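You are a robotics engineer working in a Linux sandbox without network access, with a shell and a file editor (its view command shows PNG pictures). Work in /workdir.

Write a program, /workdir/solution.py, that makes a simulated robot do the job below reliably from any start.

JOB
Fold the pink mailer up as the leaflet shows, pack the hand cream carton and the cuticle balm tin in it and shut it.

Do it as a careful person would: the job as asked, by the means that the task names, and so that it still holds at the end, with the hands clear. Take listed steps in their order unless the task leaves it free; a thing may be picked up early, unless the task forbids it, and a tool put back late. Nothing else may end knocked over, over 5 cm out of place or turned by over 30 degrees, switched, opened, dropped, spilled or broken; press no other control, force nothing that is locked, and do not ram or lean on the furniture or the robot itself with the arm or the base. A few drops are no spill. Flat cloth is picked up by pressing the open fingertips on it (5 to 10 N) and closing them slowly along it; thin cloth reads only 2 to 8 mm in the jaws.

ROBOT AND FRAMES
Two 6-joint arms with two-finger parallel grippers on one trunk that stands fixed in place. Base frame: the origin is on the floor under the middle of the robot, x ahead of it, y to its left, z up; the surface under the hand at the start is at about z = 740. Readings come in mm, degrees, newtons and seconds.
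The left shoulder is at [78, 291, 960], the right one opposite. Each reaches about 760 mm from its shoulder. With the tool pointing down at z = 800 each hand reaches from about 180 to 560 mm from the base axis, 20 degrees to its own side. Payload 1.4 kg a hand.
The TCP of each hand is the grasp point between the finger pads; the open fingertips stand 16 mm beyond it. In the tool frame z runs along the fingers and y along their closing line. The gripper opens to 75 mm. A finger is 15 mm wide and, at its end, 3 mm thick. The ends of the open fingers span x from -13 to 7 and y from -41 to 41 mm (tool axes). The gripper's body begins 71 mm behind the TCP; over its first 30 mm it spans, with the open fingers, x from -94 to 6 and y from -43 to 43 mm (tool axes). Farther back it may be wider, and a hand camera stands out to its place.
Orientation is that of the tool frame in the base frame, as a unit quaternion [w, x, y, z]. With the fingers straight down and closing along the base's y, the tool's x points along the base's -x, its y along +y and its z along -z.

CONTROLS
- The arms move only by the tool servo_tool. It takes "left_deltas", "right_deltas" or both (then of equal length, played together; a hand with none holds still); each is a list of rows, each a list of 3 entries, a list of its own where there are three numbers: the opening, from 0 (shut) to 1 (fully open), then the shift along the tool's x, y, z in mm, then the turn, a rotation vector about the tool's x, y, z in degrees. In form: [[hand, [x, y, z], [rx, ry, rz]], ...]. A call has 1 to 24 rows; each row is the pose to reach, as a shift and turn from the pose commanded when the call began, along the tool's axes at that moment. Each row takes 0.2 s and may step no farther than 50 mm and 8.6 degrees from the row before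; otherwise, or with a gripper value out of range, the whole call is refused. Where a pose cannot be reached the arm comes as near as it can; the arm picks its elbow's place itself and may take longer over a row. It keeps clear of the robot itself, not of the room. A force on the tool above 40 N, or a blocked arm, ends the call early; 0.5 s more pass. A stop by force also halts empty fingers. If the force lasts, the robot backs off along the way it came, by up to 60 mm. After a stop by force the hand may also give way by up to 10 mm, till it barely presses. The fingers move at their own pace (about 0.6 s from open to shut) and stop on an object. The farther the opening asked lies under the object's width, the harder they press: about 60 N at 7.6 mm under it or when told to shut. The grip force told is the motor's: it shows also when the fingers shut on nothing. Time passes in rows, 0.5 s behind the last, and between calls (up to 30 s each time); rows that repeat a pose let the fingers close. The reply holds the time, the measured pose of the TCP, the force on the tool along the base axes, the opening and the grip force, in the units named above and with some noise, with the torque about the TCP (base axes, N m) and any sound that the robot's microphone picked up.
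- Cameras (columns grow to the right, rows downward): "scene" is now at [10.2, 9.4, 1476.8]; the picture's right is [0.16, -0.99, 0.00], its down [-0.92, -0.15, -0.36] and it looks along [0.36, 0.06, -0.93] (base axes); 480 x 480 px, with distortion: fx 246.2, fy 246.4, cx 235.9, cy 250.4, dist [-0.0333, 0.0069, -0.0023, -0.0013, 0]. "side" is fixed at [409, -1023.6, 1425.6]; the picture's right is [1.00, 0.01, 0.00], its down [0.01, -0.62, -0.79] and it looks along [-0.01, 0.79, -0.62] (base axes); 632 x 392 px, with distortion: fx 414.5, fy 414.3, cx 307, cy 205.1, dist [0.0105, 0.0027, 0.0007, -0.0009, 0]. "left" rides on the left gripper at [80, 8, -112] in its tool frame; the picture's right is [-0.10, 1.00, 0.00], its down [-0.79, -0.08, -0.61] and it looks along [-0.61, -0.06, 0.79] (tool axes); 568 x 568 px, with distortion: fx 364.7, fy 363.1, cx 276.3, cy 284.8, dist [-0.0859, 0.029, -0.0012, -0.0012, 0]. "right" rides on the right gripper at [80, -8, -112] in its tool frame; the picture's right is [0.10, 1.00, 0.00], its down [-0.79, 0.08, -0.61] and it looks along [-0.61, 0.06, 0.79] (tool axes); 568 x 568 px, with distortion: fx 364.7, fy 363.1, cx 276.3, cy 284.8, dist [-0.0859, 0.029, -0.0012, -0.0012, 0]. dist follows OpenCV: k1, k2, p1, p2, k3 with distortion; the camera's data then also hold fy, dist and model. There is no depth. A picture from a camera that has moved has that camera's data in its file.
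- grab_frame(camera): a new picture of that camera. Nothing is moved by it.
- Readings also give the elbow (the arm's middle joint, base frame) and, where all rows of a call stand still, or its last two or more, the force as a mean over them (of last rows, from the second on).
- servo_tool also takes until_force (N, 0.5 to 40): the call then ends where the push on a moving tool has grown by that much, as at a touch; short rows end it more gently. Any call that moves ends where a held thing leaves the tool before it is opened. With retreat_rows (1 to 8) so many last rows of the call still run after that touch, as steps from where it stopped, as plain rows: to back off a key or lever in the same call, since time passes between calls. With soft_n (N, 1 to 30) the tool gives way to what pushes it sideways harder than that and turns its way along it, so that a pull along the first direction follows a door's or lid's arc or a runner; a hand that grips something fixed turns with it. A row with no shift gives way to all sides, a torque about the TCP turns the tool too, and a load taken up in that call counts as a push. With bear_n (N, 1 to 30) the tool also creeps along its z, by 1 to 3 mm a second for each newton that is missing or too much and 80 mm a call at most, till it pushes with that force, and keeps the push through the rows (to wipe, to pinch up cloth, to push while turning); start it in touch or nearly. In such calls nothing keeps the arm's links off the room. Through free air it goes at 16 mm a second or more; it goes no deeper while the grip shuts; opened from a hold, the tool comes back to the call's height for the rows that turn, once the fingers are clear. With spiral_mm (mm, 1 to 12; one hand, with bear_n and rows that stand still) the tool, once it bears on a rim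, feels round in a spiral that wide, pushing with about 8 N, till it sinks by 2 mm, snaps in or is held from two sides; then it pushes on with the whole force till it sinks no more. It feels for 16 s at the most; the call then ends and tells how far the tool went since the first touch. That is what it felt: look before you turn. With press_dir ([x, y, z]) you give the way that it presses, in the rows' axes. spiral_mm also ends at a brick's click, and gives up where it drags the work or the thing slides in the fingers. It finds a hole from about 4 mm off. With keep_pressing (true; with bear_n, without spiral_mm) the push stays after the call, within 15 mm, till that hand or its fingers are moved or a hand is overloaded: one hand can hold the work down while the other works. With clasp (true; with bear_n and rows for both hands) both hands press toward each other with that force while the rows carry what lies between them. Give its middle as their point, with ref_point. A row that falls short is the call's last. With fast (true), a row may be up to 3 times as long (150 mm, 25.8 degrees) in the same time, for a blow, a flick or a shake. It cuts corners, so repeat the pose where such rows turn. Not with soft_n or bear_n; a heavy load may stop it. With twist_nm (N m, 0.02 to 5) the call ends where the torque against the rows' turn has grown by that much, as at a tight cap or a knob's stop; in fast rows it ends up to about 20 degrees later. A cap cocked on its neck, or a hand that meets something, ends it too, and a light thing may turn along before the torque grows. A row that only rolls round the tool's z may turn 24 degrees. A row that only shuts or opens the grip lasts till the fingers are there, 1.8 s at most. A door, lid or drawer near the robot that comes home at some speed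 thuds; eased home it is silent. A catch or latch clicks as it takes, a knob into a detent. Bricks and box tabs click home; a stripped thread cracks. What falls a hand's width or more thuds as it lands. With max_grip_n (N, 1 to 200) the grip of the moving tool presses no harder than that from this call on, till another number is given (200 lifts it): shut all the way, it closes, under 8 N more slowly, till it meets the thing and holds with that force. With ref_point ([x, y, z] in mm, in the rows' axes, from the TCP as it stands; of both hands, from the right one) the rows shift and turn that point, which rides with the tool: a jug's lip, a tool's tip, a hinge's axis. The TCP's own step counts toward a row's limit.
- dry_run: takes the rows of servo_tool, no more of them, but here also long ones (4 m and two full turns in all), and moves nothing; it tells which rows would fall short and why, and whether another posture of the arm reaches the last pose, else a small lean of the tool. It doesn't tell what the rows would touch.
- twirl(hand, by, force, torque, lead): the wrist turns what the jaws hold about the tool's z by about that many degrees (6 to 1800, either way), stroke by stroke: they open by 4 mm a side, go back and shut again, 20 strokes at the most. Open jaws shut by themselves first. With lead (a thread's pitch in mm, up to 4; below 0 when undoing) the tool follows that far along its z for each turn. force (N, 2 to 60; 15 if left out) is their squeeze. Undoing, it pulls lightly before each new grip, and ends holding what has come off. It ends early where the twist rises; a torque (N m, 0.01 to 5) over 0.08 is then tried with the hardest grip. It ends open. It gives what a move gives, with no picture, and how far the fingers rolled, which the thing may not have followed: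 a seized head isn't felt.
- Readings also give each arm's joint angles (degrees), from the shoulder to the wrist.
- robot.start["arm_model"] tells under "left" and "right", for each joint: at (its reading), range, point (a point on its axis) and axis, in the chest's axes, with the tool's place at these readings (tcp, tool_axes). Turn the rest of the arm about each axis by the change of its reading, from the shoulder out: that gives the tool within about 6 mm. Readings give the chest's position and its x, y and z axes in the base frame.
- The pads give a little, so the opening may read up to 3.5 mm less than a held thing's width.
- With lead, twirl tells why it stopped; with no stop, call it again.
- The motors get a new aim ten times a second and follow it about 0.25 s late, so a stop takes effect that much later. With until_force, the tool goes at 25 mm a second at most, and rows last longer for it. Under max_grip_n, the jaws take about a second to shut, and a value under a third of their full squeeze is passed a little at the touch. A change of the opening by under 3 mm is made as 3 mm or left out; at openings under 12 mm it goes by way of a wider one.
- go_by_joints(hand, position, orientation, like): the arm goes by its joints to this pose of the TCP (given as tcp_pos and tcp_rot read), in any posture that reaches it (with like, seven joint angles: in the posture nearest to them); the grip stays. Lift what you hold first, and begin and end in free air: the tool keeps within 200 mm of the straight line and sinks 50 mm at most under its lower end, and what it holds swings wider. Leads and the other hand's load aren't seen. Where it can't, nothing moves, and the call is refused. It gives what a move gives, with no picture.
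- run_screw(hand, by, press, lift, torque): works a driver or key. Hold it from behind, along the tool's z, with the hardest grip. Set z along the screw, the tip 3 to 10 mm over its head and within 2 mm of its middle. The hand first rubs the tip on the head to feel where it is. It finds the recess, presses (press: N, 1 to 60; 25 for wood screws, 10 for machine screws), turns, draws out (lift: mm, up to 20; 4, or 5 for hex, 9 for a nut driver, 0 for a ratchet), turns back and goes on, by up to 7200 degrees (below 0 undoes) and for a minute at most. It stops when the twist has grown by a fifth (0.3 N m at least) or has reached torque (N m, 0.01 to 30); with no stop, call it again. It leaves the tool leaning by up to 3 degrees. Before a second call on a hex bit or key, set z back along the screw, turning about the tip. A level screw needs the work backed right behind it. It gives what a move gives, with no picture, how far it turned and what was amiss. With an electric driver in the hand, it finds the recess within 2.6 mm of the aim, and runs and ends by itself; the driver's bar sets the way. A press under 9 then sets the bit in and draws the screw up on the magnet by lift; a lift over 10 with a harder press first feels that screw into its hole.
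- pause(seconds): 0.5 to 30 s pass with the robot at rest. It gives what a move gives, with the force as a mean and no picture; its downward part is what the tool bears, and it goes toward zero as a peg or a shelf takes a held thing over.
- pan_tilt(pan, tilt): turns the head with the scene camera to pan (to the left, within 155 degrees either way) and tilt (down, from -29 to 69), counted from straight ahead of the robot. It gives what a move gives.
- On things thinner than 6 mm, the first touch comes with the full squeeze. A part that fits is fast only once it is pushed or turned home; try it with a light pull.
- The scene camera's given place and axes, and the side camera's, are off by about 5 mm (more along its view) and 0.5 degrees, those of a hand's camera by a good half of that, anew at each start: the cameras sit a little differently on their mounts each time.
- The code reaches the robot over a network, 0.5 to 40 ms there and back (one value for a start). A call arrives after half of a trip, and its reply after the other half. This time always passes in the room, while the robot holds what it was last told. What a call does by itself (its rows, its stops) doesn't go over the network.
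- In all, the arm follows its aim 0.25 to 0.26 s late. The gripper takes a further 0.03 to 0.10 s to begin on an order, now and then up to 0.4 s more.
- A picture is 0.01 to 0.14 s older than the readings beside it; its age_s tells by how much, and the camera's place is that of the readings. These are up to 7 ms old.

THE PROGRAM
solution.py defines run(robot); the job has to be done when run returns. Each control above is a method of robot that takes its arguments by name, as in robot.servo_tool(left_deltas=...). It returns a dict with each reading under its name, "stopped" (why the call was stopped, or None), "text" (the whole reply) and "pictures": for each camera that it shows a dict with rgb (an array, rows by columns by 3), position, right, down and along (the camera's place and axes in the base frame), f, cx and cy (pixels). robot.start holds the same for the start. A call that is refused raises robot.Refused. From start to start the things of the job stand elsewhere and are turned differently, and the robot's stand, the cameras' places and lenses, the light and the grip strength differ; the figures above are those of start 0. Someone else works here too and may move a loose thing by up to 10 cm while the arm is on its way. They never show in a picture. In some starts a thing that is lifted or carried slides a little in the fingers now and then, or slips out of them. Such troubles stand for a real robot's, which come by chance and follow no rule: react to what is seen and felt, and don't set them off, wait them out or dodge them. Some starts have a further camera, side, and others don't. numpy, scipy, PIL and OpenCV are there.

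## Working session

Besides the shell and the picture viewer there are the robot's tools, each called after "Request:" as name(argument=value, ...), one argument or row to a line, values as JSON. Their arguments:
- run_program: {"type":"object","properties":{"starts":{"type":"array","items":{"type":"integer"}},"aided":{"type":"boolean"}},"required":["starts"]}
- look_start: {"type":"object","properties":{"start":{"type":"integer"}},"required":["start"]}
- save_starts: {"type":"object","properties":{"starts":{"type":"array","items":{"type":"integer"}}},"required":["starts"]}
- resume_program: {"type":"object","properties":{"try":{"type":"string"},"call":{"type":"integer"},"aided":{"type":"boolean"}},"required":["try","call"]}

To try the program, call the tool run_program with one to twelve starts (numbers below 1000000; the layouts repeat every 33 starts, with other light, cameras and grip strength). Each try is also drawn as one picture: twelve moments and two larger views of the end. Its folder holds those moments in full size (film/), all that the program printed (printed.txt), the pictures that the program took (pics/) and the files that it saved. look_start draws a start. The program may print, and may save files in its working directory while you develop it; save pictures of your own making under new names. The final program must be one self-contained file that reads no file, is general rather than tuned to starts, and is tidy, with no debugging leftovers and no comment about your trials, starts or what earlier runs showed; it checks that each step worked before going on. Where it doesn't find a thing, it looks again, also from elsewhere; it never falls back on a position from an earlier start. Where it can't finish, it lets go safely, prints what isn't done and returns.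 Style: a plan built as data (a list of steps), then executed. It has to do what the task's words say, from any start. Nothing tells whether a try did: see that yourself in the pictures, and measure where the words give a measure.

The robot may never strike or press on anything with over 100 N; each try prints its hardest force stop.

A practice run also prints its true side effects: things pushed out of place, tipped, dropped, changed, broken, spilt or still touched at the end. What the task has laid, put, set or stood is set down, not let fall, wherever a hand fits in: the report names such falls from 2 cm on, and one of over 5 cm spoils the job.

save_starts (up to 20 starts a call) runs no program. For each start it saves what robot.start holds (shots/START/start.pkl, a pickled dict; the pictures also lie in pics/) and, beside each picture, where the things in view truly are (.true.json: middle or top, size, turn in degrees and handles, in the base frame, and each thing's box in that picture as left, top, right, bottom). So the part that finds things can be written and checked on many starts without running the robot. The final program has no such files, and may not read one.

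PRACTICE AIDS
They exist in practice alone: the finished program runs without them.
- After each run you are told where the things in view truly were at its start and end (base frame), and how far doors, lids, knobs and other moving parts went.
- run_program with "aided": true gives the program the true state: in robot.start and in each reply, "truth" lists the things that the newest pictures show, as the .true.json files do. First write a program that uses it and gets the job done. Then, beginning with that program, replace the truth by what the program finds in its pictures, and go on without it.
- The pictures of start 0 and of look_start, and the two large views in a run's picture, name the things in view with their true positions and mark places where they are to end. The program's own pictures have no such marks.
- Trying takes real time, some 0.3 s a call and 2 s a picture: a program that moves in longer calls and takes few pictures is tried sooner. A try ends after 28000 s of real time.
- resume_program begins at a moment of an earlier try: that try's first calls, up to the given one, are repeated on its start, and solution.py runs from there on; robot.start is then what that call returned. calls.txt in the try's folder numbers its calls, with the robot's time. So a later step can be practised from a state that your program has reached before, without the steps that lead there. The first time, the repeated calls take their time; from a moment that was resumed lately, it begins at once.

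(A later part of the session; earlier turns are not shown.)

```bash
cd /workdir; ls; wc -l src/* dev/*
```

```text
dev
dev_phys
fake.py
go.sh
lib.py
mk.sh
mont.py
ov.py
ov0.png
ov1.png
ov2.png
pics
runs
shots
solution.py
src
start0
v.png
    107 src/a_geometry.py
    134 src/b_arms.py
    160 src/c_motion.py
    104 src/d_mailer.py
    225 src/e_vision.py
    226 dev/act.py
     57 dev/arm.py
   2012 dev/avg.png
   3426 dev/avg2.png
     17 dev/base.py
      1 dev/cal1.pkl
      1 dev/cal18.pkl
      3 dev/cal32.pkl
     17 dev/cam.py
     62 dev/dbg.py
      3 dev/e1.py
     38 dev/flat.py
     27 dev/kin.py
     87 dev/model.py
     91 dev/mot.py
     17 dev/mot0.py
     73 dev/mot1.py
    806 dev/pnp.pkl
     11 dev/t1.py
     30 dev/t2.py
     21 dev/t3.py
     12 dev/t4.py
     12 dev/t5.py
     20 dev/t6.py
      9 dev/t7.py
     13 dev/util.py
   7822 total
```

```bash
cd /workdir; cat src/a_geometry.py src/b_arms.py
```

```text
"""Fold the pink mailer, pack the hand cream carton and the cuticle balm tin in it, and shut it.

Lengths are in mm, angles in degrees and forces in N. The mailer's own axes are u (to the right, seen from its
front), v (towards the lid) and z (up from the table). The mailer is tracked as rigid panels joined by creases.
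PLAN, at the end of this file, lists the steps, each with a test; the first step whose test fails is done next.
"""
import re
from collections import Counter, namedtuple

import cv2
import numpy as np
from scipy.spatial.transform import Rotation

# ======================================================================================================= geometry

TABLE = 740.0
UP = np.array([0.0, 0.0, 1.0])


class Trouble(Exception):
    """A step cannot go on as it was planned."""


def sin(angle):
    return np.sin(np.radians(angle))


def cos(angle):
    return np.cos(np.radians(angle))


def wrap(angle):
    return (angle + 180) % 360 - 180


def length(v):
    return float(np.linalg.norm(v))


def unit(v):
    return np.asarray(v, float) / length(v)


def bearing(v):
    return np.degrees(np.arctan2(v[1], v[0]))


def heading(angle):
    return np.array([cos(angle), sin(angle), 0.0])


def skew(a):
    return np.array([[0, -a[2], a[1]], [a[2], 0, -a[0]], [-a[1], a[0], 0]])


def turn(axis, angle):
    k = skew(axis)
    return np.eye(3) + sin(angle) * k + (1 - cos(angle)) * k @ k


def from_rotvec(v):
    return Rotation.from_rotvec(v).as_matrix()


def to_rotvec(matrix):
    return Rotation.from_matrix(matrix).as_rotvec()


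def angle_between(a, b):
    return np.degrees(length(to_rotvec(a.T @ b)))


def nearest_rotation(matrix):
    u, _, v = np.linalg.svd(matrix)
    return u @ v


def tool_axes(z, x):
    """The tool's axes with the fingers along z and the camera as nearly towards x as can be."""
    z = unit(z)
    x = unit(x - z * np.dot(x, z))
    return np.c_[x, np.cross(z, x), z]


class Frame:
    """Axes that stand on the table."""

    def __init__(self, origin, axes):
        self.origin, self.axes = origin, axes

    def point(self, *p):
        return self.origin + self.axes @ p

    def vector(self, *v):
        return self.axes @ v

    def local(self, p):
        return (p - self.origin) @ self.axes

    def tool(self, z, x):
        return tool_axes(self.axes @ z, self.axes @ x)


def frame_at(pose):
    return Frame(np.array([pose[0], pose[1], TABLE]), turn(UP, pose[2]))


# =========================================================================================================== arms

HANDS = ('left', 'right')
OTHER = {'left': 'right', 'right': 'left'}
SIDE = {'left': -1, 'right': 1}                     # the sign of u on a hand's side, with the lid away from the robot
JOINTS = [0, 1, 3, 4, 5, 6]                         # of the seven readings, those that move
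TIP = np.array([0, 0, 16.0])                        # from the TCP to the fingertips
STIFFNESS = np.array([80, 80, 80, 10, 10, 10.0])    # N m per radian
FRICTION = np.array([.24, .8, .5, .35, .42, .42])   # how far a joint trails its command
TRAIL = FRICTION + [.12, 0, 0, 0, 0, 0]             # the same, with the play of the first joint
BIAS = np.array([0, 0, -.1, 0, 0, 0])
LEVER = 300.0                                       # turns of a camera are counted in mm at this distance

# What calibration finds: joint offsets, sag per N m, play, base shift, base tilt, camera shift, camera turn.
CAL_MEAN = np.r_[np.zeros(6), 0, .04, .06, .27, .27, 0, .12, .05, .05, .22, .15, .05, 0, 0, 0, 0, -.5, 0, np.zeros(6)]
CAL_SIGMA = np.r_[.8, .6, .6, 1.5, 1.5, 1.5, 1e-3, .03, .05, .15, .15, 1e-3, .07, .05, .05, .15, .15, .15,
                  1.5, 1.5, 1.5, .3, .7, .05, 3.5, 2.5, 4, .3, .3, .3]


def read_pose(readings, hand):
    w, x, y, z = readings[hand + '_tcp_rot']
    return np.array(readings[hand + '_tcp_pos']), Rotation.from_quat([x, y, z, w]).as_matrix()


def read_camera(picture):
    return np.array(picture['position']), nearest_rotation(np.c_[picture['right'], picture['down'], picture['along']])


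class Arm:
    """One arm's kinematics: as its motors read them, and as they truly are."""

    def __init__(self, start, hand):
        model, chest, axes = start['arm_model'][hand], np.array(start['chest position']), np.array(start['chest axes'])
        self.at, self.range = np.array(model['at'])[JOINTS], np.array(model['range'])[JOINTS]
        self.points = np.array(model['point'])[JOINTS] @ axes + chest
        self.axes = np.array([unit(a) for a in np.array(model['axis'])[JOINTS]]) @ axes
        self.tcp, self.tool = model['tcp'] @ axes + chest, nearest_rotation((model['tool_axes'] @ axes).T)
        self.foot = self.points[0] * [1, 1, 0]
        self.cal = CAL_MEAN.copy()

    def chain(self, q):
        """The TCP, the tool's axes, and each joint's point and axis."""
        rot, shift, points, axes = np.eye(3), np.zeros(3), [], []
        for point, axis, angle in zip(self.points, self.axes, q - self.at):
            points.append(rot @ point + shift)
            axes.append(rot @ axis)
            rot = rot @ turn(axis, angle)
            shift = points[-1] - rot @ point
        return rot @ self.tcp + shift, rot @ self.tool, np.array(points), np.array(axes)

    def pose(self, q):
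        return self.chain(q)[:2]

    def clip(self, q, margin=.5):
        return np.clip(q, self.range[:, 0] + margin, self.range[:, 1] - margin)

    def inverse(self, tcp, tool, q, margin=0):
        for _ in range(40):
            p, rot, points, axes = self.chain(q)
            error = np.r_[tcp - p, 150 * to_rotvec(tool @ rot.T)]
            if length(error) < .05:
                break
            jac = np.r_[np.cross(axes, p - points).T, 150 * axes.T]
            step = np.degrees(np.linalg.solve(jac.T @ jac + 30 * np.eye(6), jac.T @ error))
            q = self.clip(q + step * min(1, 25 / np.abs(step).max()), margin)
        return q, length(error)

    def gravity(self, q):
        """The torque of the arm's own weight on each joint."""
        p, rot, points, axes = self.chain(q)
        centres = np.array([points[1:3].mean(0), points[2:4].mean(0), points[4], points[5], p + rot @ [-40, 0, -90]])
        masses, torque = np.array([1.3, 1.0, .45, .4, .7]), np.zeros(6)
        for j in range(1, 6):
            moment = masses[j - 1:] @ (centres[j - 1:] - points[j])
            torque[j] = 9.81e-3 * (moment[0] * axes[j, 1] - moment[1] * axes[j, 0])
        return torque

    def true_chain(self, q, lag=0):
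        """As chain, with offsets, sag and play; lag tells on which side of its play the first joint rests."""
        load, cal = self.gravity(q), self.cal
        play = np.r_[-lag, np.tanh(load[1:] / .1)]
        p, rot, points, axes = self.chain(q + cal[:6] + cal[6:12] * load + cal[12:18] * play)
        tilt, base = from_rotvec(np.radians(cal[21:24])), self.points[0]
        shift = base + cal[18:21] - tilt @ base
        return tilt @ p + shift, tilt @ rot, points @ tilt.T + shift, axes @ tilt.T, load, play

    def solve(self, tip, tool, q=None):
        """The readings at which the fingertips truly have this pose, or None."""
        if q is None:
            q = np.array([-bearing(tip - self.foot), 45, 75, 45, 90, 0.0])
        tcp = tip - tool @ TIP
        q, error = self.inverse(tcp, tool, q)
        for _ in range(2):
            (p, rot), (true_p, true_rot) = self.pose(q), self.true_chain(q)[:2]
            q, error = self.inverse(tcp + p - true_p, tool @ true_rot.T @ rot, q, 1.5)
        return q if error < 1 else None

    def give(self, q, push):
        """How far the soft joints give way under a force and torque at the fingertips."""
        p, rot, points, axes = self.chain(q)
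        return np.degrees(np.c_[np.cross(axes, p + rot @ TIP - points) / 1000, axes] @ push / STIFFNESS)

    def camera(self, q, lag, mount):
        """The true place of the hand's camera, and how it changes with the calibration."""
        p, rot, points, axes, load, play = self.true_chain(q, lag)
        at = p + rot @ (mount[0] + self.cal[24:27])
        look = rot @ from_rotvec(np.radians(self.cal[27:30])) @ mount[1]
        degree, zero = np.pi / 180, np.zeros((3, 3))
        joints = np.r_[np.cross(axes, at - points).T, LEVER * axes.T] * degree
        tilt = np.r_[-skew(at - self.points[0]), LEVER * np.eye(3)] * degree
        return (at, look), np.c_[joints, joints * load, joints * play, np.r_[np.eye(3), zero], tilt,
                                 np.r_[rot, zero], np.r_[zero, LEVER * degree * rot]]

    def reach(self, p):
        return length((p - self.foot)[:2])

    def outward(self, p):
        return unit((p - self.foot) * [1, 1, 0])

    def radial(self, p, lean=None):
        """The tool at p with its camera towards the arm's foot and its tip leaning outwards."""
        lean = max(0, (self.reach(p) - 375) / 5) if lean is None else lean
        return tool_axes(self.outward(p) * sin(lean) - UP * cos(lean), -self.outward(p))

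    def eased(self, p, tool):
        """The tool, leaned outwards as far as the wrist needs at p."""
        for lean in range(0, 70, 3):
            leaned = turn(np.cross(self.outward(p), UP), lean) @ tool
            q = self.solve(p, leaned)
            if q is not None and q[3] < 82:
                return leaned
        return tool
```

```bash
cd /workdir; cat src/c_motion.py src/d_mailer.py
```

```text
# ========================================================================================================= motion

# A waypoint of the fingertips. What is left out stays as it is. push is the force (and torque) that the hand is to
# exert there, rows the least number of rows to take, and free makes the arm go there by its joints.
Way = namedtuple('Way', 'tip tool width push rows free', defaults=(None, None, None, None, 1, False))
NO_PUSH = np.zeros(3)

# Points round the hand, from the fingertips in the tool's axes: camera, rails and wrist.
HAND_HULL = np.array([[80 + x, y, z - 128] for x in (-20, 20) for y in (-20, 20) for z in (-20, 20)]
                     + [[x, y, z] for x in (-94, 6) for y in (-50, 50) for z in (-80, -110)]
                     + [[x, y, -210] for x in (-84, -4) for y in (-40, 40)] + [[0, 0, 0]], float)
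WRIST = np.array([-44, 0, -160.0])


def clear_of_plate(tip, tool):
    """Whether the hand keeps off the plate that the arms stand on."""
    hull = tip + HAND_HULL @ tool.T
    return not ((hull[:, 0] < 168) & (hull[:, 2] < 852)).any()


class Bot:
    """Moves the fingertips along waypoints, making up for the joints' softness and friction."""

    def __init__(self, robot):
        self.robot, self.readings = robot, dict(robot.start)
        self.arm = {hand: Arm(robot.start, hand) for hand in HANDS}
        self.width = {hand: min(75, self.opening(hand)) for hand in HANDS}
        self.sent, self.sent_q, self.aim, self.aim_q, self.loaded_q, self.push, self.sense = ({} for _ in range(7))
        self.clicks, self.carrying = 0, False
        self.restart()

    def restart(self):
        """Take the measured poses as the commanded ones, as the robot does after a stop."""
        for hand in HANDS:
            self.sent[hand] = read_pose(self.readings, hand)
            self.sent_q[hand] = self.aim_q[hand] = self.loaded_q[hand] = self.joints(hand)
            self.aim[hand], self.push[hand], self.sense[hand] = self.tip(hand), np.zeros(6), np.zeros(6)

    def call(self, control, **arguments):
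        try:
            reply = getattr(self.robot, control)(**arguments)
        except self.robot.Refused as refusal:
            raise Trouble(f'{control} was refused: {refusal}')
        self.readings.update(reply)
        self.clicks += reply['text'].count('click')
        return reply

    def wait(self, seconds):
        self.call('pause', seconds=seconds)

    def opening(self, hand):
        return self.readings[hand + '_gripper_width']

    def joints(self, hand):
        """The joint angles, made finer than their readings by the TCP's pose."""
        rough = np.array(self.readings[hand + '_joint angles'])[JOINTS]
        return self.arm[hand].inverse(*read_pose(self.readings, hand), rough, margin=-5)[0]

    def posture(self, hand):
        q = self.joints(hand)
        return q, np.clip((self.sent_q[hand] - q)[0] / .15, -1, 1)

    def tip(self, hand):
        p, tool = self.arm[hand].true_chain(*self.posture(hand))[:2]
        return p + tool @ TIP, tool

    def via(self, hand, tip, tool, width=None):
        """A waypoint in free air, where the tool may lean as the wrist needs."""
        return Way(tip, self.arm[hand].eased(tip, tool), width, NO_PUSH, free=True)

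    def move(self, paths, step=30, grip=None):
        """Follow a list of waypoints with each hand named, side by side, in rows of at most `step` mm."""
        saved = [dict(d) for d in (self.aim, self.aim_q, self.loaded_q, self.push, self.sense, self.width)]
        rows = {hand: [] for hand in paths}
        try:
            for k in range(max(map(len, paths.values()))):
                ways = {hand: self.completed(hand, path[k] if k < len(path) else Way()) for hand, path in paths.items()}
                count = max(self.rows_needed(hand, way, step) for hand, way in ways.items())
                for hand, way in ways.items():
                    rows[hand] += self.rows_to(hand, way, count)
        except Trouble:
            self.aim, self.aim_q, self.loaded_q, self.push, self.sense, self.width = saved
            raise
        self.send(rows, **({} if grip is None else {'max_grip_n': grip}))

    def completed(self, hand, way):
        now = (*self.aim[hand], self.width[hand], self.push[hand])
        tip, tool, width, push = (old if new is None else new for old, new in zip(now, way))
        return way._replace(tip=tip, tool=tool, width=width, push=np.r_[push, np.zeros(6 - len(push))])

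    def rows_needed(self, hand, way, step):
        tip, tool = self.aim[hand]
        motion = max(length(way.tip - tip) / step, angle_between(tool, way.tool) / min(6, step / 3))
        return max(way.rows, int(np.ceil(motion + length((way.push - self.push[hand])[:3]) / 5 - 1e-6)))

    def rows_to(self, hand, way, count):
        arm, rows = self.arm[hand], []
        (tip, tool), first, width, push = self.aim[hand], self.aim_q[hand], self.width[hand], self.push[hand]
        last = arm.solve(way.tip, way.tool) if way.free else first
        for t in np.arange(1, count + 1) / count:
            aim = tip + (way.tip - tip) * t, tool @ from_rotvec(t * to_rotvec(tool.T @ way.tool))
            q = None if last is None else first + (last - first) * t if way.free else arm.solve(*aim, self.aim_q[hand])
            if q is None:
                raise Trouble(f'the {hand} hand cannot reach {way.tip.round()}')
            self.width[hand], self.push[hand] = width + (way.width - width) * t, push + (way.push - push) * t
            loaded = q + arm.give(q, self.push[hand])
            self.sense[hand] = np.clip(self.sense[hand] + (loaded - self.loaded_q[hand]) / .25, -1, 1)
            self.aim[hand], self.aim_q[hand], self.loaded_q[hand] = aim, q, loaded
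            rows.append((arm.clip(loaded + BIAS + TRAIL * self.sense[hand]), self.width[hand]))
        return rows

    def within_limits(self, rows):
        """The rows, split where they step farther than servo_tool allows."""
        out, last = {hand: [] for hand in rows}, dict(self.sent_q)
        for row in zip(*rows.values()):
            ends = [(self.arm[hand].pose(last[hand]), self.arm[hand].pose(q)) for hand, (q, _) in zip(rows, row)]
            parts = 1 + int(max(max(length(a[0] - b[0]) / 46, angle_between(a[1], b[1]) / 8) for a, b in ends))
            for hand, (q, width) in zip(rows, row):
                out[hand] += [(last[hand] + (q - last[hand]) * k / parts, width) for k in range(1, parts + 1)]
                last[hand] = q
        return out

    def send(self, rows, **options):
        """Send rows of (joint angles, opening). A grip that only eases off a flap does not end the move."""
        while any(rows.values()):
            rows, deltas = self.within_limits(rows), {}
            for hand in rows:
                tcp, tool = self.sent[hand]
                deltas[hand + '_deltas'] = []
                for q, width in rows[hand][:24]:
                    p, rot = self.arm[hand].pose(q)
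                    self.sent[hand], self.sent_q[hand] = (p, rot), q
                    deltas[hand + '_deltas'].append([float(np.clip(width / 75, 0, 1)), ((p - tcp) @ tool).tolist(),
                                                     np.degrees(to_rotvec(tool.T @ rot)).tolist()])
            reply, done = self.call('servo_tool', **deltas, **options), 24
            if reply['stopped'] and (self.carrying or 'left the tool' not in reply['stopped']):
                self.restart()
                raise Trouble(reply['stopped'])
            if reply['stopped']:
                count, row = max(map(len, rows.values())), re.search(r'in row (\d+)', reply['text'])
                rows = {hand: rows.get(hand) or [(self.sent_q[hand], self.width[hand])] * count for hand in HANDS}
                done = min(count, int(row.group(1)) if row else 24) - 1
                for hand in HANDS:
                    self.sent[hand], self.sent_q[hand] = read_pose(self.readings, hand), self.joints(hand)
            rows = {hand: hand_rows[max(0, done):] for hand, hand_rows in rows.items()}

    def settle(self, hand):
        """Nudge the joints that friction has left short of their aim."""
        for _ in range(4):
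            if length(self.tip(hand)[0] - self.aim[hand][0]) < 1.2:
                return
            q, lag = self.posture(hand)
            error, pull = self.aim_q[hand] - q, self.sent_q[hand] - q - BIAS
            error[0] += lag * self.arm[hand].cal[12]
            lead = np.where(error * pull > 0, np.maximum(np.abs(pull), .7 * FRICTION), .8 * FRICTION) * np.sign(error)
            off = np.abs(error) > [.08, .1, .12, .2, .2, .4]
            self.sense[hand] = np.where(off, np.sign(error), self.sense[hand])
            self.send({hand: [(np.where(off, q + error + lead + BIAS, self.sent_q[hand]), self.width[hand])]})


# ========================================================================================================= mailer

CARD = 3.0
WALL, LID, SIDE_WALL, RIDGE, FRONT = 56.5, 109.5, 93.3, 163.1, -56.5
TUCK = 229.2

Panel = namedtuple('Panel', 'parent hinge outward outline')


def arc(u, v, radius, first, last):
    return [(u + radius * cos(a), v + radius * sin(a)) for a in np.linspace(first, last, 4)]


def mirrored(half):
    return half + [(-u, v) for u, v in half[::-1]]


def blank_panels():
    """The panels of the flat blank, each after the one that it hangs on."""
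    panels = {
        'floor': Panel(None, None, None, mirrored([(SIDE_WALL, -WALL), (SIDE_WALL, WALL)])),
        'front': Panel('floor', (0, -WALL), (0, -1), mirrored(arc(0, -119, 10, 75, 0) + [(90, -119), (90, -WALL)])),
        'back': Panel('floor', (0, WALL), (0, 1), mirrored([(90, WALL), (90, TUCK - LID)])),
        'lid': Panel('back', (0, TUCK - LID), (0, 1), mirrored([(82, TUCK - LID), (82, TUCK)])),
        'tuck': Panel('lid', (0, TUCK), (0, 1), mirrored([(78, TUCK)] + arc(58, 265, 20, 0, 90)))}
    ear = [(90, 117), (118, 115.3), (142, 101.7), (142, 63.5), (138.5, 60), (90, 60)]
    wing = [(82, 121.5), (90, 122.5), (100, 126.2), (114.2, 137), (125.7, 151.2), (136, 169.5), (136, 203), (82, 221)]
    for hand, k in SIDE.items():
        for name, parent, outline in (
                ('front ear', 'front', [(u, -v) for u, v in ear]), ('back ear', 'back', ear), ('wing', 'lid', wing),
                ('outer', 'floor', [(SIDE_WALL, -58), (156.3, -58), (156.3, 58), (SIDE_WALL, 58)]),
                ('top', f'{hand} outer', [(156.3, -54), (RIDGE, -54), (RIDGE, 54), (156.3, 54)]),
                ('inner', f'{hand} top', [(RIDGE, -54), (223, -51.5), (223, 51.5), (RIDGE, 54)])):
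            panels[f'{hand} {name}'] = Panel(parent, (k * outline[0][0], 0), (k, 0), [(k * u, v) for u, v in outline])
    return {name: panel._replace(outline=np.array(panel.outline, float)) for name, panel in panels.items()}


PANELS = blank_panels()
CREASES = list(PANELS)[1:]
SLOT = {name: 3 + i for i, name in enumerate(CREASES)}      # a state is the floor's x, y and turn, then the creases


def changed(state, angles):
    state = state.copy()
    for name, angle in angles.items():
        state[SLOT[name]] = angle
    return state


def panel_frames(state):
    """Where each panel is: a frame that takes its points from the flat blank into the room."""
    frames = {'floor': frame_at(state)}
    for name in CREASES:
        panel = PANELS[name]
        parent, hinge = frames[panel.parent], np.array([*panel.hinge, CARD / 2])
        fold = turn([panel.outward[1], -panel.outward[0], 0], state[SLOT[name]])
        frames[name] = Frame(parent.point(*(hinge - fold @ hinge)), parent.axes @ fold)
    return frames


def panel_corners(state, z=CARD / 2):
    return [frame.origin + np.c_[panel.outline, np.full(len(panel.outline), z)] @ frame.axes.T
            for panel, frame in zip(PANELS.values(), panel_frames(state).values())]


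def rim_samples():
    """Points along the panels' edges: u, v, the outward normal, the panel, and whether the edge is a cut one."""
    samples = []
    for index, (name, panel) in enumerate(PANELS.items()):
        hinges = [p for p in PANELS.values() if p.parent and (p is panel or p.parent == name)]
        ring = panel.outline if cv2.contourArea(np.float32(panel.outline), True) > 0 else panel.outline[::-1]
        for a, b in zip(ring, np.roll(ring, -1, 0)):
            span, along = length(b - a) - 5, unit(b - a)
            cut = all(abs(np.dot((a + b) / 2 - p.hinge, p.outward)) > .5 for p in hinges)
            for s in np.linspace(0, span, int(span / 5) + 1) if span >= 1 else []:
                u, v = a + along * (s + 2.5)
                if not (abs(u) > 222 and 14 < abs(v) < 44):     # the tabs
                    samples.append([u, v, along[1], -along[0], index, cut])
    return np.array(samples)


RIM = rim_samples()


def placed(frames, points, index):
    """Points of the flat blank, each on the panel of that index, in the room."""
    axes, origins = np.array([f.axes for f in frames.values()]), np.array([f.origin for f in frames.values()])
    return np.einsum('nij,nj->ni', axes[index], points) + origins[index]


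def first_hit(frames, origin, rays, skip):
    """How far along each ray the first panel lies, leaving out the panel of index skip."""
    nearest = np.full(len(rays), np.inf)
    for index, (panel, frame) in enumerate(zip(PANELS.values(), frames.values())):
        start, along = frame.local(origin), rays @ frame.axes
        far = (np.array([[0], [CARD]]) - start[2]) / np.where(np.abs(along[:, 2]) < 1e-9, 1e-9, along[:, 2])
        u, v = ((start[i] + along[:, i] * far)[..., None] for i in (0, 1))
        (u0, v0), (u1, v1) = panel.outline.T, np.roll(panel.outline, -1, 0).T
        crossings = ((v0 > v) != (v1 > v)) & (u < u0 + (v - v0) * (u1 - u0) / (v1 - v0 + 1e-9))
        hit = (crossings.sum(-1) % 2 == 1) & (far > 0) & (skip != index)
        nearest = np.minimum(nearest, np.where(hit, far, np.inf).min(0))
    return nearest
```

```bash
cd /workdir; cat src/e_vision.py; cat lib.py
```

```text
# ========================================================================================================= vision

CELL, MAP_CORNER, MAP_SIZE = 4.0, np.array([0.0, -900.0]), (250, 450)     # a map of the table; its rows run along x
HAND_SLACK, SCENE_SLACK = np.r_[.7, .7, .7, 1, 1, 1], np.r_[1, 1, 1, .5, .5, .5]


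def to_cells(p):
    return ((np.asarray(p)[..., :2] - MAP_CORNER) / CELL)[..., ::-1]


def map_points(z=TABLE):
    x, y = np.indices(MAP_SIZE) * CELL + MAP_CORNER[:, None, None]
    return np.stack([x, y, np.full(MAP_SIZE, z)], -1)


def sample(image, pixels, outside=np.nan):
    x, y = np.float32(pixels[..., 0]), np.float32(pixels[..., 1])
    return cv2.remap(image, x, y, cv2.INTER_LINEAR, borderValue=(outside,) * 4)


def nudged(place, by):
    return place[0] + by[:3], from_rotvec(by[3:] / LEVER) @ place[1]


class View:
    """A picture and its camera's place, which may be off by about `slack`."""

    def __init__(self, picture, place, slack):
        self.place, self.slack = place, np.array(slack, float)
        self.focal = np.array([picture['f'], picture.get('fy', picture['f'])])
        self.centre, self.dist = np.array([picture['cx'], picture['cy']]), np.array(picture.get('dist', [0.0] * 5))
        self.rgb = cv2.GaussianBlur(np.float32(picture['rgb']), (0, 0), .8)
        red, green, blue = np.moveaxis(self.rgb, -1, 0)
        self.light = (red + green + blue) / 3
        self.lit = self.light > .45 * np.percentile(self.light, 85)      # the hands are dark
        pink = (red + blue - 2 * green) / (3 * self.light + 150)
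        self.pink = np.float32((pink - np.clip(np.percentile(pink[self.lit], 15) + .005, -.04, .005)) / .1)
        self.card = np.float32(np.where(self.pink > .5, 1, np.where(self.lit, -1, 0)))

    def project(self, points, place=None):
        at, look = place or self.place
        seen = (points - at) @ look
        x, y = (seen[..., i] / np.maximum(seen[..., 2], 1e-3) for i in (0, 1))
        k1, k2, p1, p2, k3 = self.dist
        r2 = np.minimum(x * x + y * y, 3.0)
        gain = 1 + r2 * (k1 + r2 * (k2 + r2 * k3))
        return self.centre + self.focal * np.stack([x * gain + 2 * p1 * x * y + p2 * (r2 + 2 * x * x),
                                                    y * gain + 2 * p2 * x * y + p1 * (r2 + 2 * y * y)], -1)

    def rays(self, pixels, place=None):
        matrix = np.array([[self.focal[0], 0, self.centre[0]], [0, self.focal[1], self.centre[1]], [0, 0, 1]])
        flat = cv2.undistortPoints(np.reshape(pixels, (-1, 1, 2)).astype(float), matrix, self.dist).reshape(-1, 2)
        return np.c_[flat, np.ones(len(flat))] @ (place or self.place)[1].T

    def shadow(self, points):
        """The places on the table that these points hide."""
        at = self.place[0]
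        return at + (points - at) * ((TABLE - at[2]) / np.minimum(points[:, 2:] - at[2], -20))

    def from_above(self, image, z=TABLE):
        return sample(image, self.project(map_points(z)), 0)


def outline_map(view, state):
    """The cells of the table's map that the mailer covers in this view."""
    covered = np.zeros(MAP_SIZE, np.float32)
    for corners in panel_corners(state):
        cv2.fillPoly(covered, [np.int32(to_cells(view.shadow(corners)) * 8)], 1, shift=3)
    return covered


def search_mailer(view, state, turns):
    """The pose, anywhere on the table and turned by one of `turns`, that covers the pink in the view best."""
    seen = view.from_above(view.card)
    for tried in (turns, (-3, 0, 3), (-1.5, 0, 1.5)):
        found = []
        for by in tried:
            turned = np.r_[state[:2], state[2] + by, state[3:]]
            covered = outline_map(view, turned)
            x, y, w, h = cv2.boundingRect(np.uint8(covered))
            scores = cv2.matchTemplate(np.pad(seen, 30), covered[y:y + h, x:x + w], cv2.TM_CCORR)
            _, score, _, (column, row) = cv2.minMaxLoc(scores)
            turned[:2] += CELL * np.array([row - 30 - y, column - 30 - x])
            found.append((score / covered.sum(), score, turned))
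        share, _, state = max(found, key=lambda f: f[1])
    return state, share


Rim = namedtuple('Rim', 'points index normal kind pixels weight', defaults=(None, None))
OUTLINE, CUT, SHADE = range(3)      # an edge shows against the table, as a line of bare card, or as a change of shade


def visible_rim(state, view, place, chosen=RIM):
    """The points of the panels' edges that a view should show."""
    frames, index, (at, look) = panel_frames(state), chosen[:, 4].astype(int), place
    points, normal = np.c_[chosen[:, :2], np.full(len(chosen), CARD / 2)], np.c_[chosen[:, 2:4], np.zeros(len(chosen))]
    where = placed(frames, points, index)
    pixels, depth = view.project(where, place), (where - at) @ look[:, 2]
    along, out, up = (view.project(placed(frames, points + d, index), place) - pixels
                      for d in (np.cross(UP, normal), normal, UP * CARD))
    scale = np.linalg.norm(along, axis=1)
    across = np.c_[along[:, 1], -along[:, 0]] / (scale[:, None] + 1e-9)
    across *= np.sign((out * across).sum(1))[:, None]
    band = (up * across).sum(1)
    facing = np.sign(((at - where) * (placed(frames, points + UP, index) - where)).sum(1))
    size = np.array(view.light.shape[::-1])
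    keep = (depth > 30) & ((pixels > 4) & (pixels < size - 4)).all(1) & (scale * depth / view.focal[0] > .3)
    points, index, across, band, facing, cut, where, pixels, depth = (
        a[keep] for a in (points, index, across, band, facing, chosen[:, 5] > 0, where, pixels, depth))
    if not keep.any():
        return Rim(points, index, across, index)
    rays = np.vstack([where - at] + [view.rays(pixels + across * k, place) for k in (2.5, 6)])
    before, *beside = first_hit(frames, at, rays, np.tile(index, 3)).reshape(3, -1)
    behind = np.minimum(*beside)
    kind = np.where(np.isinf(behind), OUTLINE, np.where(cut & (-band * facing > .7), CUT, SHADE))
    points[:, 2] += np.where(kind == CUT, 0, np.where(cut, facing, np.sign(band))) * CARD / 2
    keep = (before > 1 - 1 / depth) & (behind > depth + 8)
    return Rim(points[keep], index[keep], across[keep], kind[keep])


def match_rim(state, view, place, reach, chosen=RIM):
    """The visible rim, with the edges that the picture has within `reach` pixels of it."""
    rim = visible_rim(state, view, place, chosen)
    if not len(rim.index):
        return rim._replace(pixels=rim.normal, weight=np.zeros(0))
    pixels = view.project(placed(panel_frames(state), rim.points, rim.index), place)
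    steps = np.arange(-reach - 3, reach + 3.1, .5)
    lines = pixels[:, None] + rim.normal[:, None] * steps[None, :, None]
    pink, light, card = (sample(image, lines) for image in (view.pink, view.light, view.card))
    outline = (pink[:, 3:-9] - pink[:, 9:-3]) / .35 * (light[:, 9:-3] > .4 * light[:, 3:-9])
    flanks = np.minimum(pink[:, :-12], pink[:, 12:])
    cut = (flanks - pink[:, 6:-6]) / .12 * (flanks > .5)
    shade = np.abs(light[:, 3:-9] - light[:, 9:-3]) / (2 * light[:, 6:-6] + 1) / .025 * (flanks > .5)
    strength = np.nan_to_num(np.choose(rim.kind[:, None], [outline, cut, shade]))
    steps, rows = steps[6:-6], np.arange(len(pixels))
    best = np.clip((strength * (1 - .4 * (steps / reach) ** 2)).argmax(1), 1, len(steps) - 2)
    low, peak, high = (strength[rows, best + k] for k in (-1, 0, 1))
    offset = steps[best] + .5 * np.clip(.5 * (low - high) / np.minimum(low - 2 * peak + high, -1e-6), -1, 1)
    hidden = (np.abs(np.nan_to_num(card[:, reach * 2:-reach * 2])) < .5).mean(1) > .4
    weight = np.where(peak > 1, np.array([1, .7, .25])[rim.kind], np.where(hidden, np.nan, 0))
    return rim._replace(pixels=pixels + rim.normal * offset[:, None], weight=weight)


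Fit = namedtuple('Fit', 'state places information matched share')


def fit_mailer(state, slack, views, reaches=(14, 9, 5, 3, 3)):
    """Move the mailer (each of its numbers by about `slack`) and the cameras till its edges lie on the pictures'."""
    size = len(state)
    first, slack = np.r_[state, np.zeros(6 * len(views))], np.concatenate([slack] + [view.slack for view in views])
    now, free = first.copy(), np.flatnonzero(slack)

    def places(y):
        return [nudged(view.place, by) for view, by in zip(views, y[size:].reshape(-1, 6))]

    def misses(y, rims):
        frames = panel_frames(y)
        return np.concatenate([((view.project(placed(frames, rim.points, rim.index), place) - rim.pixels)
                                * rim.normal).sum(1) for view, place, rim in zip(views, places(y), rims)])

    for reach in reaches:
        rims = [match_rim(now, view, place, max(2, round(reach * view.focal[0] / 365)))
                for view, place in zip(views, places(now))]
        miss, found = misses(now, rims), np.concatenate([rim.weight for rim in rims])
        jac = np.array([(misses(now + .01 * np.eye(len(now))[k], rims) - miss) / .01 for k in free]).T
        step = np.zeros(len(free))
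        for _ in range(5):
            weight = np.nan_to_num(found) / (1 + ((miss + jac @ step) * 5 / reach) ** 2) / (reach / 2) ** 2
            information = jac.T @ (jac * weight[:, None])
            step = -np.linalg.solve(information + np.diag(slack[free] ** -2),
                                    jac.T @ (weight * miss) + (now - first)[free] / slack[free] ** 2)
        now[free] += step
    good = (found > 0) & (np.abs(miss + jac @ step) < 1.5)
    return Fit(now[:size], places(now), information, int(good.sum()), good.sum() / max(1, np.isfinite(found).sum()))


def carried_by(name):
    """The indices of a panel and of all that hang on it."""
    return [list(PANELS).index(name)] + [i for n, p in PANELS.items() if p.parent == name for i in carried_by(n)]


def search_crease(state, views, name, angles):
    """Of these angles of a crease, the one that the views bear out best, with a slight liking for the expected one."""
    chosen, scores = RIM[np.isin(RIM[:, 4], carried_by(name))], []
    seen = [view.from_above(view.card) for view in views]
    for angle in angles:
        tried, score = changed(state, {name: angle}), -abs(angle - state[SLOT[name]]) / 30
        for view, card in zip(views, seen):
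            rim = match_rim(tried, view, view.place, 3, chosen)
            score += np.nansum(np.where(rim.weight == 0, -.3, rim.weight)) + (outline_map(view, tried) * card).sum() / 8
        scores.append(score)
    return angles[int(np.argmax(scores))]


Sighting = namedtuple('Sighting', 'hand posture mount camera information')


def calibrate_arms(arms, sightings, poses):
    """Fit both arms' calibrations, and the blank's poses, to a list of sightings for each pose."""
    size, poses = len(CAL_MEAN), np.array(poses, float)
    first, total = poses.copy(), 2 * size + poses.size
    for sweep in range(5):
        normal = np.diag(np.r_[CAL_SIGMA, CAL_SIGMA, np.tile([20, 20, 5], len(poses))] ** -2)
        right = -normal @ np.concatenate([arms[hand].cal - CAL_MEAN for hand in HANDS] + [(poses - first).ravel()])
        for k, group in enumerate(sightings):
            blank, column = frame_at(poses[k]), 2 * size + 3 * k
            for seen in group:
                (at, look), change = arms[seen.hand].camera(*seen.posture, seen.mount)
                error = np.r_[at - blank.point(*seen.camera[0]), LEVER * to_rotvec(look @ (blank.axes @ seen.camera[1]).T)]
                jac, start = np.zeros((6, total)), HANDS.index(seen.hand) * size
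                jac[:, start:start + size] = change
                jac[0, column] = jac[1, column + 1] = -1
                jac[:, column + 2] = -np.radians(np.r_[np.cross(UP, blank.vector(*seen.camera[0])), 0, 0, LEVER])
                wobble = change[:, :6] * [.1, .05, .05, .1, .15, .15]
                weight = np.linalg.inv(np.linalg.inv(seen.information + 1e-3 * np.eye(6)) + wobble @ wobble.T + .1 * np.eye(6))
                weight /= 1 + (error @ weight @ error / 20 if sweep > 1 else 0)
                normal += jac.T @ weight @ jac
                right -= jac.T @ weight @ error
        step = np.linalg.solve(normal, right)
        for i, hand in enumerate(HANDS):
            arms[hand].cal = arms[hand].cal + step[i * size:(i + 1) * size]
        poses += step[2 * size:].reshape(-1, 3)
    return poses


import glob,json,pickle,time,sys,os
from PIL import Image,ImageDraw
for _f in sorted(glob.glob('/workdir/src/[a-y]_*.py')): exec(compile(open(_f).read(),_f,'exec'))
np.set_printoptions(precision=1,suppress=True,linewidth=170)
def truth(s):
    T={}
    for f in glob.glob(f'/workdir/shots/{s}/pics/*.true.json'):
        for t in json.load(open(f))['things']: T[t['name']]=t
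    return T
def start(s): return pickle.load(open(f'/workdir/shots/{s}/start.pkl','rb'))
def true_pose(s): m=truth(s)['pink mailer']; return np.array([*m['centre'][:2],m['yaw']])
def sheet(ims,cols,path='v.png'):
    ims=[Image.fromarray(np.uint8(np.clip(i,0,255))) if isinstance(i,np.ndarray) else i for i in ims]; w=max(i.width for i in ims); h=max(i.height for i in ims)
    S=Image.new('RGB',(w*cols,h*((len(ims)+cols-1)//cols)))
    for k,i in enumerate(ims): S.paste(i,(k%cols*w,k//cols*h))
    S.save(path)
```

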